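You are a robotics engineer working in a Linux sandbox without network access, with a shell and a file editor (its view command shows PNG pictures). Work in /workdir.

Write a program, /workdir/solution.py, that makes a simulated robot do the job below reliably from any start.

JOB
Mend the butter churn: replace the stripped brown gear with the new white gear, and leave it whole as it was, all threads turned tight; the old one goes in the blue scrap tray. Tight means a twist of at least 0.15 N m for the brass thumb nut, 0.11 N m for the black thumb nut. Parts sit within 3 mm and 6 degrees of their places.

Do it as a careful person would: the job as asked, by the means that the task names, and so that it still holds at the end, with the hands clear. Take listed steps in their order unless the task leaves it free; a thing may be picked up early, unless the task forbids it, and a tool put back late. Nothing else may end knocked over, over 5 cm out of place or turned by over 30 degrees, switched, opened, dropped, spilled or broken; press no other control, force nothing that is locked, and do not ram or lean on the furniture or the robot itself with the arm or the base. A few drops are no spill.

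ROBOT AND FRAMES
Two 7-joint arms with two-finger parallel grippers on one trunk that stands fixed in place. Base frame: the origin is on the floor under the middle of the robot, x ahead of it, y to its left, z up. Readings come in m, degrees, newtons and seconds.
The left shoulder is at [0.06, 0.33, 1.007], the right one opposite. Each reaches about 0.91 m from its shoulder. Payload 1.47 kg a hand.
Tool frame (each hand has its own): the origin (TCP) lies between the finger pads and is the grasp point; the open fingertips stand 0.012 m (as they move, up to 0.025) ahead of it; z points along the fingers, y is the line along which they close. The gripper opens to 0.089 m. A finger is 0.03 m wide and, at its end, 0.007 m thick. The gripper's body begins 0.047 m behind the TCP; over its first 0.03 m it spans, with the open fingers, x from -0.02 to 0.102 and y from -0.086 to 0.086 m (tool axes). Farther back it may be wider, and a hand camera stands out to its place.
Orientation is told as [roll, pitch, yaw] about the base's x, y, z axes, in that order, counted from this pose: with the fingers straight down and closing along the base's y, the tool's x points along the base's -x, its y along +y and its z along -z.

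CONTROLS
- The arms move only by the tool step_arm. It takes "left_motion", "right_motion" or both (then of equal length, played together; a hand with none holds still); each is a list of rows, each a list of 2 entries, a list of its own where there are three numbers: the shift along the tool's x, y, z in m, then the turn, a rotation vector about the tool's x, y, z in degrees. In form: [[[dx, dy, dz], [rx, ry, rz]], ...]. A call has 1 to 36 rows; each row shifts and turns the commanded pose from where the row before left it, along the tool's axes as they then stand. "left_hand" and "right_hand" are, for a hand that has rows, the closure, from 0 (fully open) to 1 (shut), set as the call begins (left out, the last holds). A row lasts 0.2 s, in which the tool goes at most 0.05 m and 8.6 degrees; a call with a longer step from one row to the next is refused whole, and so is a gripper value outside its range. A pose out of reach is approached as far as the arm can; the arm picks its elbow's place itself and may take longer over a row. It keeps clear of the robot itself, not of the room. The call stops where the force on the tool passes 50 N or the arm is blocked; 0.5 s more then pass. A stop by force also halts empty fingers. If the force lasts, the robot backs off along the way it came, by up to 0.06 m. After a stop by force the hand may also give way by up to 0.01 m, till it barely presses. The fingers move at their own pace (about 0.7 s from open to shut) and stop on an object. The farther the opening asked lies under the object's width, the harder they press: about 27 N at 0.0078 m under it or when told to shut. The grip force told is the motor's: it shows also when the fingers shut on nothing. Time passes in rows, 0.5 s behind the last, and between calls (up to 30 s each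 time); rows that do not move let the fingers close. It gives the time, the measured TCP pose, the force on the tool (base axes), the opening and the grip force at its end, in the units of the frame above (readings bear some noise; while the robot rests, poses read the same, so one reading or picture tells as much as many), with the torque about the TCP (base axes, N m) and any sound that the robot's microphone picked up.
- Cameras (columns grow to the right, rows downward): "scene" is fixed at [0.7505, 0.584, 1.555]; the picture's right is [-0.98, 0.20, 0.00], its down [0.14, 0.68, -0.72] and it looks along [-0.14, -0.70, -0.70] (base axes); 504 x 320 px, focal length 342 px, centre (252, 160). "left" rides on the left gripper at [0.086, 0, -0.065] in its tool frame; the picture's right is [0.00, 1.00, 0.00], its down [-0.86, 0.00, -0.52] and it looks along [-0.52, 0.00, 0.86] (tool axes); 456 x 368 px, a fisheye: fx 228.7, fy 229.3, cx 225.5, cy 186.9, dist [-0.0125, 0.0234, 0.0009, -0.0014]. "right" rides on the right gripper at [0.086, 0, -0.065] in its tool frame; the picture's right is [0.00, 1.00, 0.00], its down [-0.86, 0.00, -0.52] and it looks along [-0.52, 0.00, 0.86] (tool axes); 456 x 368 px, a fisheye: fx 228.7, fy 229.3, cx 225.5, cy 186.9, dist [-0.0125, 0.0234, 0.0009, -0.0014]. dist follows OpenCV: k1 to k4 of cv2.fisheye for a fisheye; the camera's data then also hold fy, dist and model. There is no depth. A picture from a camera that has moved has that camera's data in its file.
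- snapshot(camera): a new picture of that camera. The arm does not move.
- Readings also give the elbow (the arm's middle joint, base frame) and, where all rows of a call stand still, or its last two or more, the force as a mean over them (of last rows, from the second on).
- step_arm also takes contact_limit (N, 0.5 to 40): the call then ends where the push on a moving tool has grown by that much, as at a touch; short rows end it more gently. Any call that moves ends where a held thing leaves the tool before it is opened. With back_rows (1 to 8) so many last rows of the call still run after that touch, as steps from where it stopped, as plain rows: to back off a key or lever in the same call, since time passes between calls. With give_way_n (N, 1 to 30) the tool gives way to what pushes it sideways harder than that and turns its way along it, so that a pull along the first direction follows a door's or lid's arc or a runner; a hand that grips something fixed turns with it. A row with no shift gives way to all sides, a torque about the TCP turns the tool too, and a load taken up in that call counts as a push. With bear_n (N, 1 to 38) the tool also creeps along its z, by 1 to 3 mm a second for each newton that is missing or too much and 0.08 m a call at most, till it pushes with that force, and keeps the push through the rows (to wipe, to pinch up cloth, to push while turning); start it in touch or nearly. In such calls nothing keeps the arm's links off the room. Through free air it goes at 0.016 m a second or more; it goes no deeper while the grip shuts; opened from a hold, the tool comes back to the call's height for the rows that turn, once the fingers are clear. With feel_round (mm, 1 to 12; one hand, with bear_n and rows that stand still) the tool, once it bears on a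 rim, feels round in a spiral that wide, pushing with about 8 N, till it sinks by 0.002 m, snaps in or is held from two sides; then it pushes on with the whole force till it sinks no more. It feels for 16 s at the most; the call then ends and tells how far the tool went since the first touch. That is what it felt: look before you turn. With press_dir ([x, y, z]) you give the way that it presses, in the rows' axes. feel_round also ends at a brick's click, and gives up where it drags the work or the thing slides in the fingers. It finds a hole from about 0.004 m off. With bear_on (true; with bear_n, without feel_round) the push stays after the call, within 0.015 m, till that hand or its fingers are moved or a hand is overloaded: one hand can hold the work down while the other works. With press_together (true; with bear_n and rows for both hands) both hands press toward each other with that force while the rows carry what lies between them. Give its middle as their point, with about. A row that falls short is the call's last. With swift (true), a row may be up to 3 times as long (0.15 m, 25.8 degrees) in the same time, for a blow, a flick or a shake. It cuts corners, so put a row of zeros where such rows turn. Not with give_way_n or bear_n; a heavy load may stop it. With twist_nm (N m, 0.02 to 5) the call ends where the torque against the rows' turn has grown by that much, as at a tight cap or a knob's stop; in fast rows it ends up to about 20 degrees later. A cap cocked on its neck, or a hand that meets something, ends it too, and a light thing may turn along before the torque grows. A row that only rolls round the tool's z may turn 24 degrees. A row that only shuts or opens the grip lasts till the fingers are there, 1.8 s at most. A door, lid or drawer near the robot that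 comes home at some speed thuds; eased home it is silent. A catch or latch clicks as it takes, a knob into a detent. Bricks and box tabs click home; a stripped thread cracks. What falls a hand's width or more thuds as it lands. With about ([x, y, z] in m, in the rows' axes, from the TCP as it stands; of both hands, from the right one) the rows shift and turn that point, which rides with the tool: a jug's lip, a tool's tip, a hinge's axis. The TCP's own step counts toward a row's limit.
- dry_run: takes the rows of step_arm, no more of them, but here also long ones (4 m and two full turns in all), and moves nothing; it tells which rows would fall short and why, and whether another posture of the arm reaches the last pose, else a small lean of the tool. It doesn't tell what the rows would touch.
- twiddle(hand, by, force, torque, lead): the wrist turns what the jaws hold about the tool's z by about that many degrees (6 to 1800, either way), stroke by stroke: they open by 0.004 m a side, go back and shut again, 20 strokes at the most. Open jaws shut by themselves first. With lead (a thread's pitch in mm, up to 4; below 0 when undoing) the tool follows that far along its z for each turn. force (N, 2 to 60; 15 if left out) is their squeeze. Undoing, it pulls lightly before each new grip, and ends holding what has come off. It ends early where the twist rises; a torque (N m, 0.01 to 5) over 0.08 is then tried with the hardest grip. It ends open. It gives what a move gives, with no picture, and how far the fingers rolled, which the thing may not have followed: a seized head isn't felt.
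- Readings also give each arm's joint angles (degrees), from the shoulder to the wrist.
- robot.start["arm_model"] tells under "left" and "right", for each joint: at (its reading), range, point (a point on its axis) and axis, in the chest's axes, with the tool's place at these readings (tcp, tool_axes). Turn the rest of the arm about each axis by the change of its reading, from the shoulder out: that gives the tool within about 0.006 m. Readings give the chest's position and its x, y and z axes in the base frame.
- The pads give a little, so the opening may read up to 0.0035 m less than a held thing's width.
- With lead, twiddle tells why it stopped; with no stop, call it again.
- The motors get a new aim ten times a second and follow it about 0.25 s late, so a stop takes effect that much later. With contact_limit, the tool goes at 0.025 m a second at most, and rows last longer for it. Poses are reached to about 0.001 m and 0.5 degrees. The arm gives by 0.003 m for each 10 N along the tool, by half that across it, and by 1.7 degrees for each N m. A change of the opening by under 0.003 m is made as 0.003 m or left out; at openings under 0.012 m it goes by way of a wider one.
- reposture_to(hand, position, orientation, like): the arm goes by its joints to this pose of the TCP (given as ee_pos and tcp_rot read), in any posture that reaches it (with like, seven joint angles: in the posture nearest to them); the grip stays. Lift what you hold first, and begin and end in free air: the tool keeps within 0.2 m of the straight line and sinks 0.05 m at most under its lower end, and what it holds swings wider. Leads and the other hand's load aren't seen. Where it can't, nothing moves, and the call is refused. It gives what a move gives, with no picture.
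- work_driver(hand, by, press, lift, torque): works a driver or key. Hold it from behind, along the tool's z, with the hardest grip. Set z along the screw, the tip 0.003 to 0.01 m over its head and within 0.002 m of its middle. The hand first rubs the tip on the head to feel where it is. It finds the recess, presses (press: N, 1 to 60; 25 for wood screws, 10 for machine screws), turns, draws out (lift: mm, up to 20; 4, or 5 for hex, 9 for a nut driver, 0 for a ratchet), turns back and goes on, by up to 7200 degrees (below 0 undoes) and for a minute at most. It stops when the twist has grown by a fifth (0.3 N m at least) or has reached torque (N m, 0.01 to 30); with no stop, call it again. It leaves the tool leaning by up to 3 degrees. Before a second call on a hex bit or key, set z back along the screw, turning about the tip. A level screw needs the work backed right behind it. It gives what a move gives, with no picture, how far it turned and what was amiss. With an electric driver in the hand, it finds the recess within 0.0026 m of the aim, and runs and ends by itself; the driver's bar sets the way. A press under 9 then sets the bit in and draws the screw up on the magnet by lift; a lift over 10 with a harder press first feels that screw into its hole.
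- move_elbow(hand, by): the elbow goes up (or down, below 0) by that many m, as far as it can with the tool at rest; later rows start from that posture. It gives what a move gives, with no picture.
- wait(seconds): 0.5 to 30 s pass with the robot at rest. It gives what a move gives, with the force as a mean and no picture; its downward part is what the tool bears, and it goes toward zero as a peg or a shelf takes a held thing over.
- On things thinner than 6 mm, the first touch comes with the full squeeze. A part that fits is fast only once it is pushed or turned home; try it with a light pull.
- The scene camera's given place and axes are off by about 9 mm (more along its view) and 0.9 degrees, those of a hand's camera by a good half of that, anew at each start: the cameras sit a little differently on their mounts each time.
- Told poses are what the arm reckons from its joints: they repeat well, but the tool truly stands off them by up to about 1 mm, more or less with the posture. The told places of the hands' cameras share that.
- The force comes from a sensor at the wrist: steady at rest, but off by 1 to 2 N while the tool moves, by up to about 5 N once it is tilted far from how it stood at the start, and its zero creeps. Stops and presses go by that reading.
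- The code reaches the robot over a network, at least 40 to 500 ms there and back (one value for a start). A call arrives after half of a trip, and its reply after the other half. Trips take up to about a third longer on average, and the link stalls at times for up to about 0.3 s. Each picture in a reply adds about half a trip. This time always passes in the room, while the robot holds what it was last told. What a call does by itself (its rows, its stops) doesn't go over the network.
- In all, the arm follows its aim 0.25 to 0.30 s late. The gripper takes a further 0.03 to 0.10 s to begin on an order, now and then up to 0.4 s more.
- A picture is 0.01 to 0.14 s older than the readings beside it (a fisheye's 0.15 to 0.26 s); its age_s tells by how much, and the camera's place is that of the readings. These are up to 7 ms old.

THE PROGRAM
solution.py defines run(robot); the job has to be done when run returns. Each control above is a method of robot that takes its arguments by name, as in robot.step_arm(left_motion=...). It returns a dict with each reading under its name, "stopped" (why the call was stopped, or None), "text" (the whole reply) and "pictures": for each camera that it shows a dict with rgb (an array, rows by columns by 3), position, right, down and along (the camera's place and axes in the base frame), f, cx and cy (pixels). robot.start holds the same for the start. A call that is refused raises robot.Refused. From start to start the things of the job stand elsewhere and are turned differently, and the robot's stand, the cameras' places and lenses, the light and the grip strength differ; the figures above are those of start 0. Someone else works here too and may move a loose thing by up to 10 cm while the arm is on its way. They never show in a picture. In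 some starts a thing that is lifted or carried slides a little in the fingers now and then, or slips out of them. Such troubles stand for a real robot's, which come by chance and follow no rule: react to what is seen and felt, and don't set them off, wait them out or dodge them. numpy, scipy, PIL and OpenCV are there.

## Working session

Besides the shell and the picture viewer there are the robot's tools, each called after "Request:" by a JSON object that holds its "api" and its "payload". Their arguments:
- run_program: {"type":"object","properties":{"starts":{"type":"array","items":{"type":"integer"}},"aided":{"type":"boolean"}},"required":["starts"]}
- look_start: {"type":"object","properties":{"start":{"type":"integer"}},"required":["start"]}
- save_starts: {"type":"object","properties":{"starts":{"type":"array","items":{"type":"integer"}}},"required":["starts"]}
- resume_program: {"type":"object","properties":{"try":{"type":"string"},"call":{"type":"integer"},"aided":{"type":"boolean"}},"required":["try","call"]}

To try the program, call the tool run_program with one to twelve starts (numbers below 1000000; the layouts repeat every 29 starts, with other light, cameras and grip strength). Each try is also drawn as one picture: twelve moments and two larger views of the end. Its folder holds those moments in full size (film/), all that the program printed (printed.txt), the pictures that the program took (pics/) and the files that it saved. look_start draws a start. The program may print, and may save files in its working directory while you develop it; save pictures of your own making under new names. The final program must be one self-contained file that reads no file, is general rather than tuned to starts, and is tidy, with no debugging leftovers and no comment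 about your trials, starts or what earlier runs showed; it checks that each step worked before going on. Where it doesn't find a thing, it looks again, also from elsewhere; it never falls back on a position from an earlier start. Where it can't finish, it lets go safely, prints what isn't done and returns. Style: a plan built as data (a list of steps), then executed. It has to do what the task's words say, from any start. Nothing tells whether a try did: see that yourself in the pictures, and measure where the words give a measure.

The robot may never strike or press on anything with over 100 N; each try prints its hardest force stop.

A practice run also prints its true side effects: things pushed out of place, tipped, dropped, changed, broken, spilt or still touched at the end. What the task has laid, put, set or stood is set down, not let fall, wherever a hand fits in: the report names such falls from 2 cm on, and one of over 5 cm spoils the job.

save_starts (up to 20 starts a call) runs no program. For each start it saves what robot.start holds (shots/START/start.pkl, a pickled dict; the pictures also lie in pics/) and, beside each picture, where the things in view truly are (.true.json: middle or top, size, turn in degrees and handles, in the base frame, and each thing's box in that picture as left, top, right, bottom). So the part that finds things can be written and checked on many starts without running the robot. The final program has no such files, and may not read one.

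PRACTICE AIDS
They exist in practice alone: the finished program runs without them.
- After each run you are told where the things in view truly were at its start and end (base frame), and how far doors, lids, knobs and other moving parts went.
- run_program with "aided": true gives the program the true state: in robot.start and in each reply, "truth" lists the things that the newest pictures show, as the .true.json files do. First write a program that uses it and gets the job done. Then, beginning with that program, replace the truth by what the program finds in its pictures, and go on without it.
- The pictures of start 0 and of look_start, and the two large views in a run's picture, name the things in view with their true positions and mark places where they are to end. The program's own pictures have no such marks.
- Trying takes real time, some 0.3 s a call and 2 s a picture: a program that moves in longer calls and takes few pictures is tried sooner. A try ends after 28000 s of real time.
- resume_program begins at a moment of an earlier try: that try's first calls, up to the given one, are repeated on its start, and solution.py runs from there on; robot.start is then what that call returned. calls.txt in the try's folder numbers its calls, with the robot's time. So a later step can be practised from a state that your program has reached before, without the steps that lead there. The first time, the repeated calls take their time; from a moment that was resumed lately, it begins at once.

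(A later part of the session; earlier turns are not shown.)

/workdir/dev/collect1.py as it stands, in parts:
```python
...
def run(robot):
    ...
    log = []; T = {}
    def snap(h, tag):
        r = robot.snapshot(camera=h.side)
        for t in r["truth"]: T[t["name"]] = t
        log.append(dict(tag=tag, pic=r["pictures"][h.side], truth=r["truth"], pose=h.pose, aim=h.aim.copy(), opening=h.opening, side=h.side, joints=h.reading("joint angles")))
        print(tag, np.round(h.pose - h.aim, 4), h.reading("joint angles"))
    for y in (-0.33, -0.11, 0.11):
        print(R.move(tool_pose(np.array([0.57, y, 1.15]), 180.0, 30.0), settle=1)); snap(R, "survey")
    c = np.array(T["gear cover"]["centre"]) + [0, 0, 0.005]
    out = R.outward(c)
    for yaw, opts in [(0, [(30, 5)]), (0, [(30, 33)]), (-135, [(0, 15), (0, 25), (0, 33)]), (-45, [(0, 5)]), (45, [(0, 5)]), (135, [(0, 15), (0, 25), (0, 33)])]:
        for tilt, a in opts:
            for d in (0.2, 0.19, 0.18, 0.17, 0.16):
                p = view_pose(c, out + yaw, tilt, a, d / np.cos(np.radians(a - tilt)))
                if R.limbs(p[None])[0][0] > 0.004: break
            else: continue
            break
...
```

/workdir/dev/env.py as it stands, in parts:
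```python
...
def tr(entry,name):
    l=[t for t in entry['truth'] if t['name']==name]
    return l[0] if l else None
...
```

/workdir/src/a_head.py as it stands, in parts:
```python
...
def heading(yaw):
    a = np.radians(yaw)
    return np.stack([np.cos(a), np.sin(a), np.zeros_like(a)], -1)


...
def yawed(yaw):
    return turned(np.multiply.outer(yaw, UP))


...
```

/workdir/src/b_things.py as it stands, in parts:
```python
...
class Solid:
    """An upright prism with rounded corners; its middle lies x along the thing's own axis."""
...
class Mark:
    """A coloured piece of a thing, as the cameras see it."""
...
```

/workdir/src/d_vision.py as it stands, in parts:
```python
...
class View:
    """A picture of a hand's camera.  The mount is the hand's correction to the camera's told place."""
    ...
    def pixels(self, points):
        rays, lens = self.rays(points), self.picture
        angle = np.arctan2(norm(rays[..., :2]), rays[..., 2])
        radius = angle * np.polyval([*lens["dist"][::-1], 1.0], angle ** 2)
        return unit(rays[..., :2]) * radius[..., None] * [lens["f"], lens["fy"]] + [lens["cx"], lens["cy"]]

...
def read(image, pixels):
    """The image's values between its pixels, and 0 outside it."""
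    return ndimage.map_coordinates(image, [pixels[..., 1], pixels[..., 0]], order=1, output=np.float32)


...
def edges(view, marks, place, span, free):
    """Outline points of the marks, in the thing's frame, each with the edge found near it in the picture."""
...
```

View /tmp/m.png

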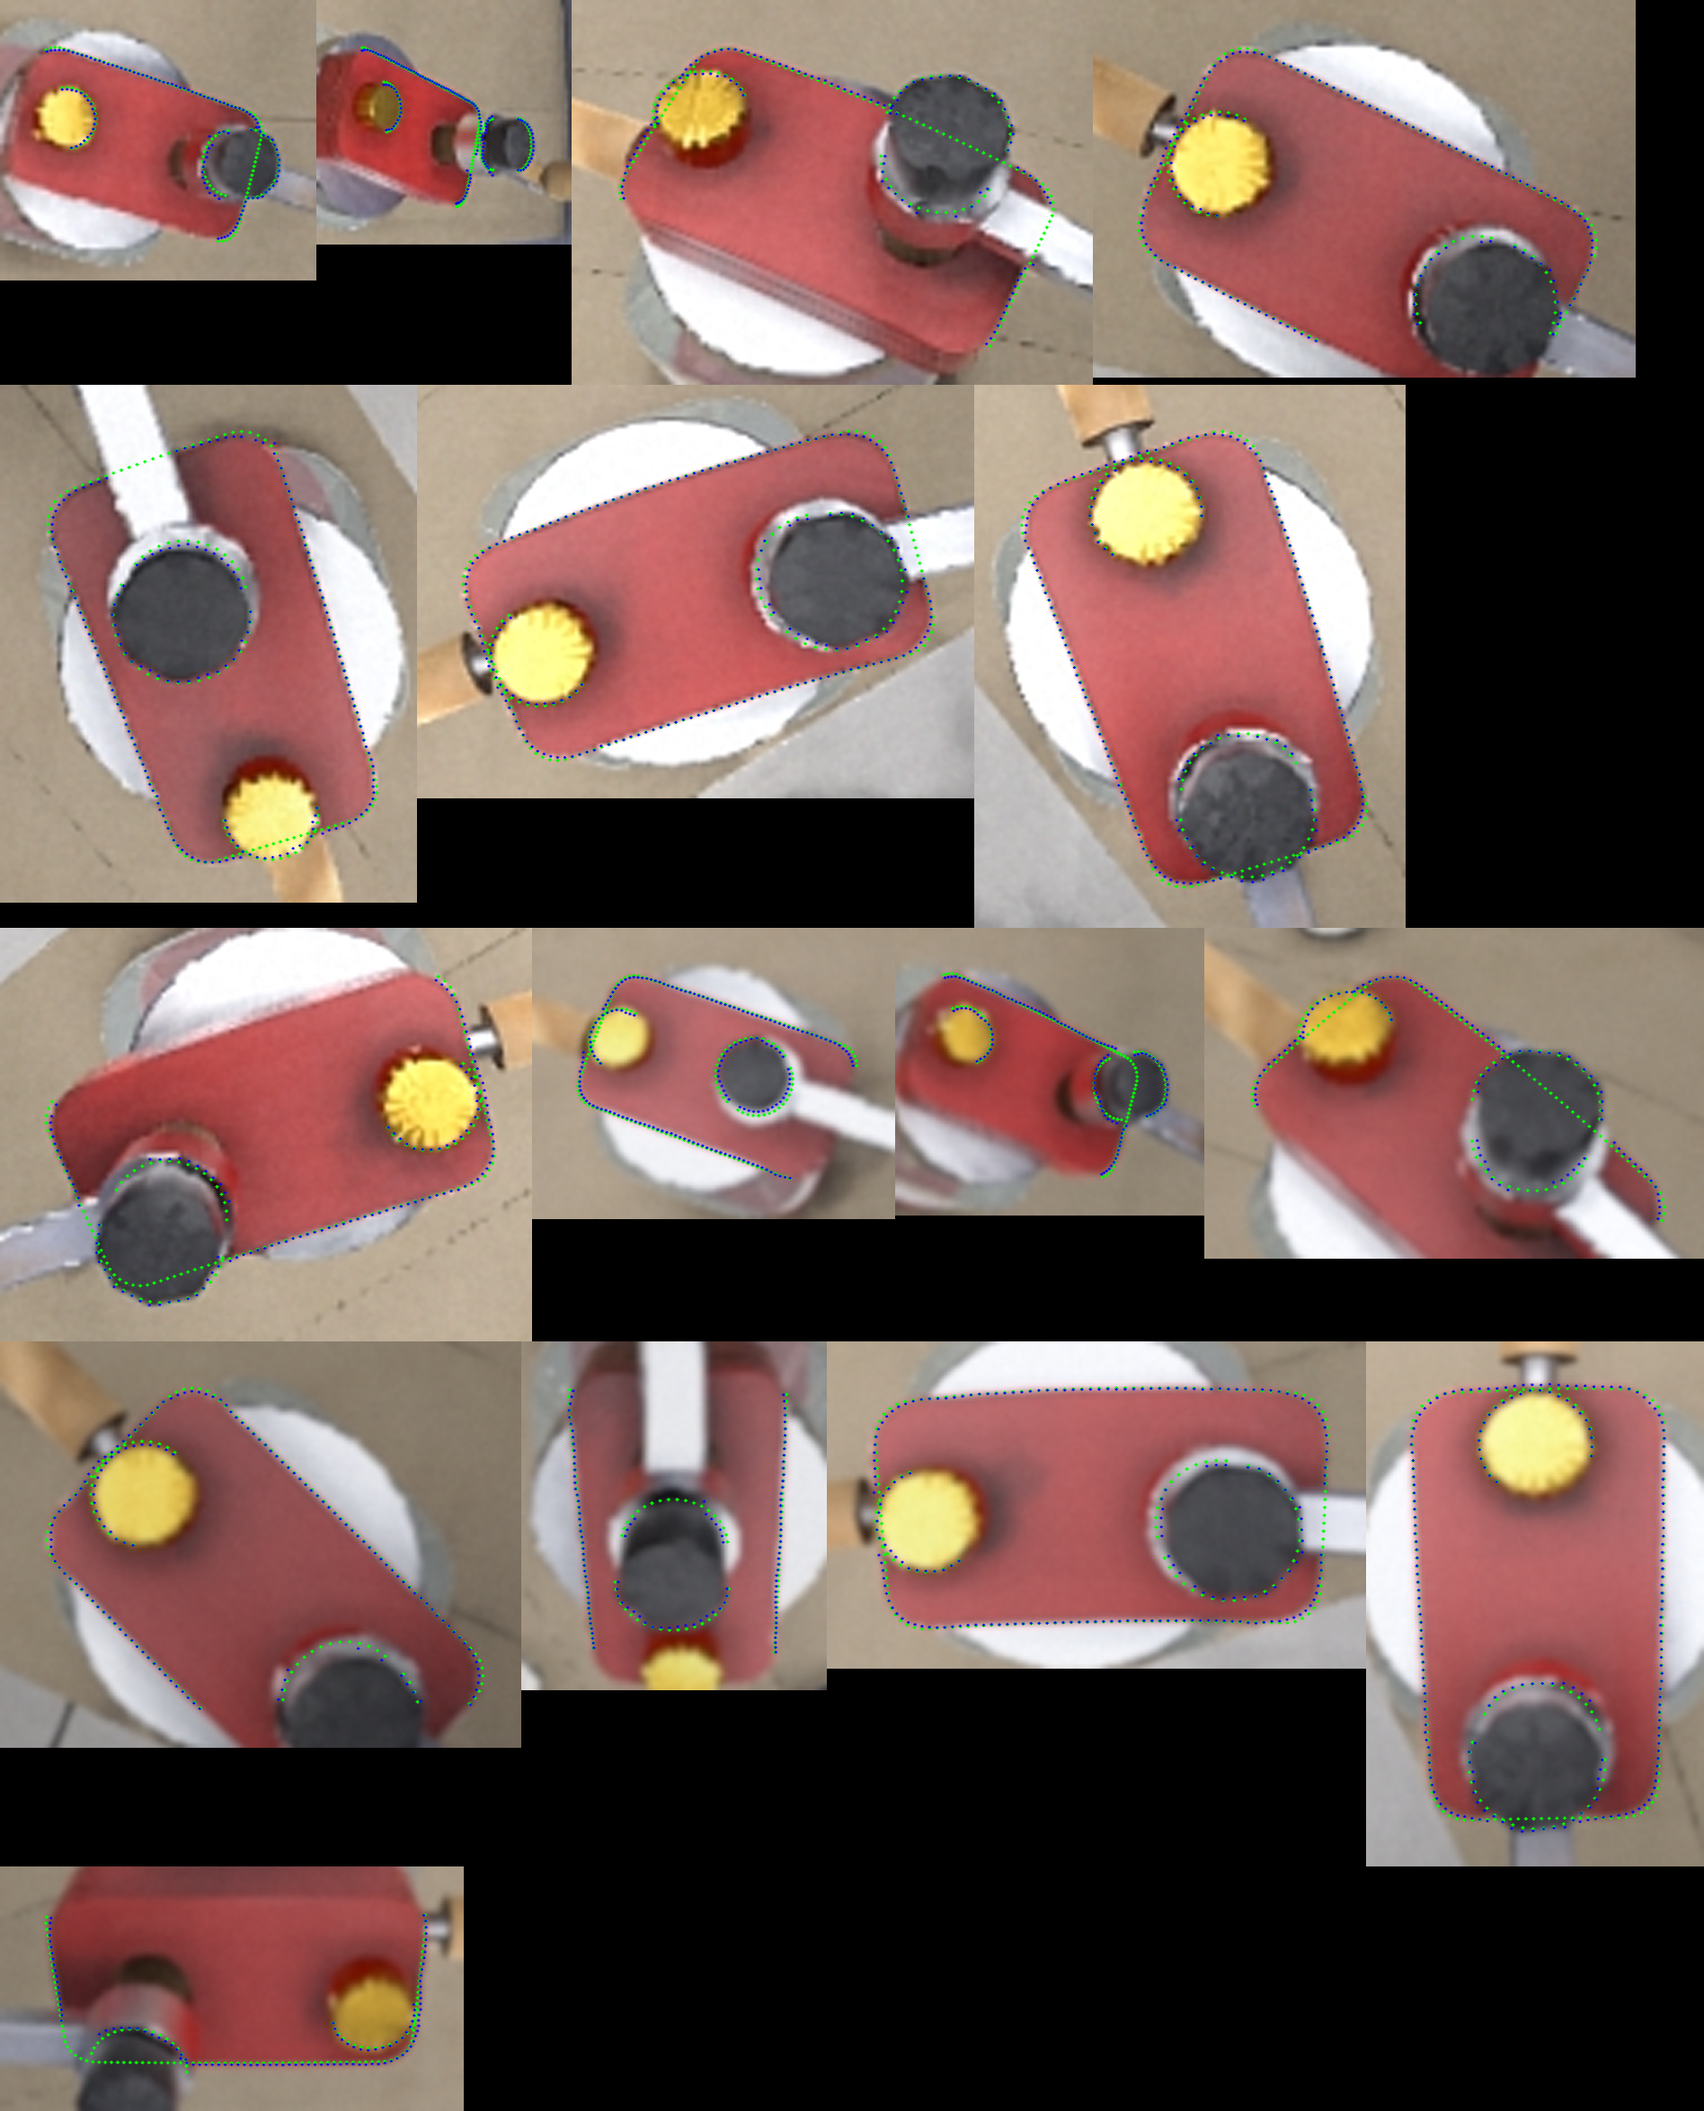

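```bash
cd /workdir && cat > /tmp/tc2.py <<'E'
exec(open('/workdir/dev/env.py').read())
def mk(L=0.108,W=0.058,r=0.009,top=0.182): return [Mark(Solid(0.0075,L,W,r,0.172,top),'red',0.6,'far')]
for f in ['018_start0','018_start24']:
    log=pickle.load(open(f'/workdir/runs/{f}/log.pkl','rb'))['log']
    c=tr(log[4],'gear cover'); p0=np.r_[c['centre'][:2],0.74,c['yaw']]; p0[:3]-=0.0075*heading(p0[3])
    for L,W,r in [(0.108,0.058,0.009),(0.108,0.058,0.010),(0.1075,0.0575,0.010),(0.107,0.057,0.010),(0.107,0.057,0.011),(0.1065,0.0565,0.010)]:
      for sel in (slice(0,9),[0,1,2,4,6,7],slice(4,9)):
        marks=mk(L,W,r); m=np.zeros(6); V=[View(e['pic'],m) for e in log if e['side']=='right']
        V=V[sel] if isinstance(sel,slice) else [V[i] for i in sel]
        pl,q=fit(V,marks,p0,free=(0,1,2,3),spans=(12,8,5,3,1.5,1.5),mount=True)
        res=[]
        for v in V:
            e=edges(v,marks,pl,1.5,40); d=np.sum((v.pixels(e[:,:3]@yawed(pl[3]).T+pl[:3])-e[:,3:5])*e[:,5:7],1); res+=list(d[e[:,7]>0.9])
        print(f[4:],L,W,r,len(V),((pl-p0)*[1e3,1e3,1e3,1]).round(2),round(q,2),(m*[1e3,1e3,1e3,1,1,1]).round(2),'res',np.median(res).round(3),np.median(np.abs(res)).round(3))
E
python3 /tmp/tc2.py
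```

```text
start0 0.108 0.058 0.009 9 [ 0.94 -0.33 -1.75 -0.12] 0.84 [-2.54  1.01 -0.86 -0.05 -0.1   0.2 ] res 0.009 0.148
start0 0.108 0.058 0.009 6 [ 0.77 -0.47 -2.11 -0.11] 0.9 [-2.59  0.99 -0.65 -0.07 -0.1   0.21] res -0.004 0.129
start0 0.108 0.058 0.009 5 [ 0.96 -0.36 -2.15 -0.19] 0.87 [-2.24  1.55 -0.47  0.14 -0.21  0.22] res -0.033 0.164
start0 0.108 0.058 0.01 9 [ 0.93 -0.33 -1.65 -0.11] 0.87 [-2.59  1.03 -0.88 -0.05 -0.09  0.2 ] res 0.021 0.141
start0 0.108 0.058 0.01 6 [ 0.77 -0.48 -2.04 -0.11] 0.91 [-2.65  0.99 -0.66 -0.07 -0.08  0.21] res -0.0 0.131
start0 0.108 0.058 0.01 5 [ 0.95 -0.38 -2.11 -0.16] 0.89 [-2.14  1.5  -0.52  0.13 -0.23  0.2 ] res -0.03 0.157
start0 0.1075 0.0575 0.01 9 [ 0.88 -0.38 -0.7  -0.07] 0.87 [-2.83  0.98 -0.71 -0.08 -0.03  0.2 ] res -0.026 0.155
start0 0.1075 0.0575 0.01 6 [ 0.75 -0.57 -0.67 -0.06] 0.92 [-2.86  1.03 -0.63 -0.09 -0.    0.19] res -0.027 0.148
start0 0.1075 0.0575 0.01 5 [ 0.88 -0.41 -0.8  -0.13] 0.89 [-2.63  1.27 -0.49  0.02 -0.1   0.23] res -0.052 0.171
start0 0.107 0.057 0.01 9 [ 0.84 -0.41  0.08 -0.04] 0.87 [-3.09  0.85 -0.5  -0.11  0.03  0.21] res -0.082 0.221
start0 0.107 0.057 0.01 6 [ 0.77 -0.64  0.61 -0.03] 0.92 [-3.06  1.06 -0.61 -0.1   0.07  0.18] res -0.072 0.182
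start0 0.107 0.057 0.01 5 [ 0.81 -0.45  0.48 -0.1 ] 0.89 [-3.28  1.   -0.5  -0.09  0.07  0.28] res -0.085 0.216
start0 0.107 0.057 0.011 9 [ 0.82 -0.43  0.22 -0.04] 0.87 [-3.11  0.88 -0.46 -0.11  0.04  0.21] res -0.05 0.189
start0 0.107 0.057 0.011 6 [ 0.77 -0.64  0.69 -0.04] 0.92 [-3.06  1.07 -0.6  -0.09  0.08  0.18] res -0.046 0.163
start0 0.107 0.057 0.011 5 [ 0.8  -0.46  0.58 -0.11] 0.89 [-3.14  1.   -0.48 -0.1   0.03  0.27] res -0.061 0.192
start0 0.1065 0.0565 0.01 9 [ 0.8  -0.44  0.87 -0.01] 0.87 [-3.38  0.69 -0.28 -0.15  0.11  0.21] res -0.123 0.283
start0 0.1065 0.0565 0.01 6 [ 0.8  -0.67  1.82  0.01] 0.92 [-3.32  1.09 -0.59 -0.1   0.16  0.18] res -0.097 0.244
start0 0.1065 0.0565 0.01 5 [ 0.75 -0.46  1.73 -0.06] 0.9 [-4.22  0.75 -0.51 -0.2   0.31  0.36] res -0.116 0.265
start24 0.108 0.058 0.009 9 [ 1.53  0.12 -2.36  0.04] 0.86 [ 5.68 -1.38  1.81 -0.6   0.06 -0.26] res 0.098 0.207
start24 0.108 0.058 0.009 6 [ 1.27  0.19 -3.41  0.09] 0.88 [ 5.06 -2.01  2.   -0.79  0.17 -0.21] res 0.029 0.187
start24 0.108 0.058 0.009 5 [ 1.58  0.1  -3.14 -0.02] 0.91 [ 6.43  0.08  2.53 -0.13 -0.14 -0.26] res 0.014 0.164
start24 0.108 0.058 0.01 9 [ 1.52  0.14 -2.22  0.06] 0.87 [ 5.7  -1.3   1.8  -0.58  0.05 -0.27] res 0.106 0.219
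start24 0.108 0.058 0.01 6 [ 1.27  0.14 -3.32  0.09] 0.9 [ 5.07 -1.99  2.01 -0.78  0.17 -0.22] res 0.042 0.175
start24 0.108 0.058 0.01 5 [ 1.58  0.1  -3.1  -0.02] 0.91 [ 6.58 -0.01  2.55 -0.15 -0.18 -0.29] res 0.02 0.151
start24 0.1075 0.0575 0.01 9 [ 1.46  0.12 -1.34  0.09] 0.87 [ 5.46 -1.19  2.01 -0.57  0.1  -0.27] res 0.039 0.161
start24 0.1075 0.0575 0.01 6 [ 1.28  0.1  -1.96  0.11] 0.9 [ 5.14 -1.52  2.15 -0.67  0.16 -0.24] res 0.004 0.162
start24 0.1075 0.0575 0.01 5 [ 1.51  0.09 -1.86  0.01] 0.91 [ 5.68 -0.9   2.42 -0.43  0.04 -0.21] res -0.02 0.139
start24 0.107 0.057 0.01 9 [ 1.39  0.09 -0.58  0.11] 0.87 [ 5.23 -1.06  2.22 -0.55  0.15 -0.26] res -0.03 0.175
start24 0.107 0.057 0.01 6 [ 1.31  0.07 -0.71  0.11] 0.9 [ 5.14 -1.15  2.28 -0.58  0.16 -0.25] res -0.039 0.186
start24 0.107 0.057 0.01 5 [ 1.45  0.07 -0.64  0.02] 0.91 [ 4.79 -1.83  2.24 -0.73  0.24 -0.13] res -0.048 0.155
start24 0.107 0.057 0.011 9 [ 1.36  0.07 -0.46  0.14] 0.87 [ 5.2  -1.08  2.3  -0.56  0.15 -0.27] res -0.011 0.153
start24 0.107 0.057 0.011 6 [ 1.32  0.04 -0.44  0.13] 0.9 [ 5.16 -1.07  2.3  -0.56  0.16 -0.26] res -0.011 0.147
start24 0.107 0.057 0.011 5 [ 1.44  0.04 -0.41  0.04] 0.91 [ 5.1  -1.99  2.18 -0.78  0.17 -0.17] res -0.025 0.126
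start24 0.1065 0.0565 0.01 9 [1.33 0.07 0.04 0.16] 0.87 [ 5.12 -0.98  2.55 -0.53  0.16 -0.26] res -0.1 0.243
start24 0.1065 0.0565 0.01 6 [1.34 0.05 0.53 0.13] 0.9 [ 5.34 -0.7   2.49 -0.46  0.1  -0.27] res -0.081 0.235
start24 0.1065 0.0565 0.01 5 [1.4  0.04 0.55 0.04] 0.91 [ 3.99 -2.73  2.09 -1.01  0.43 -0.04] res -0.1 0.209
```

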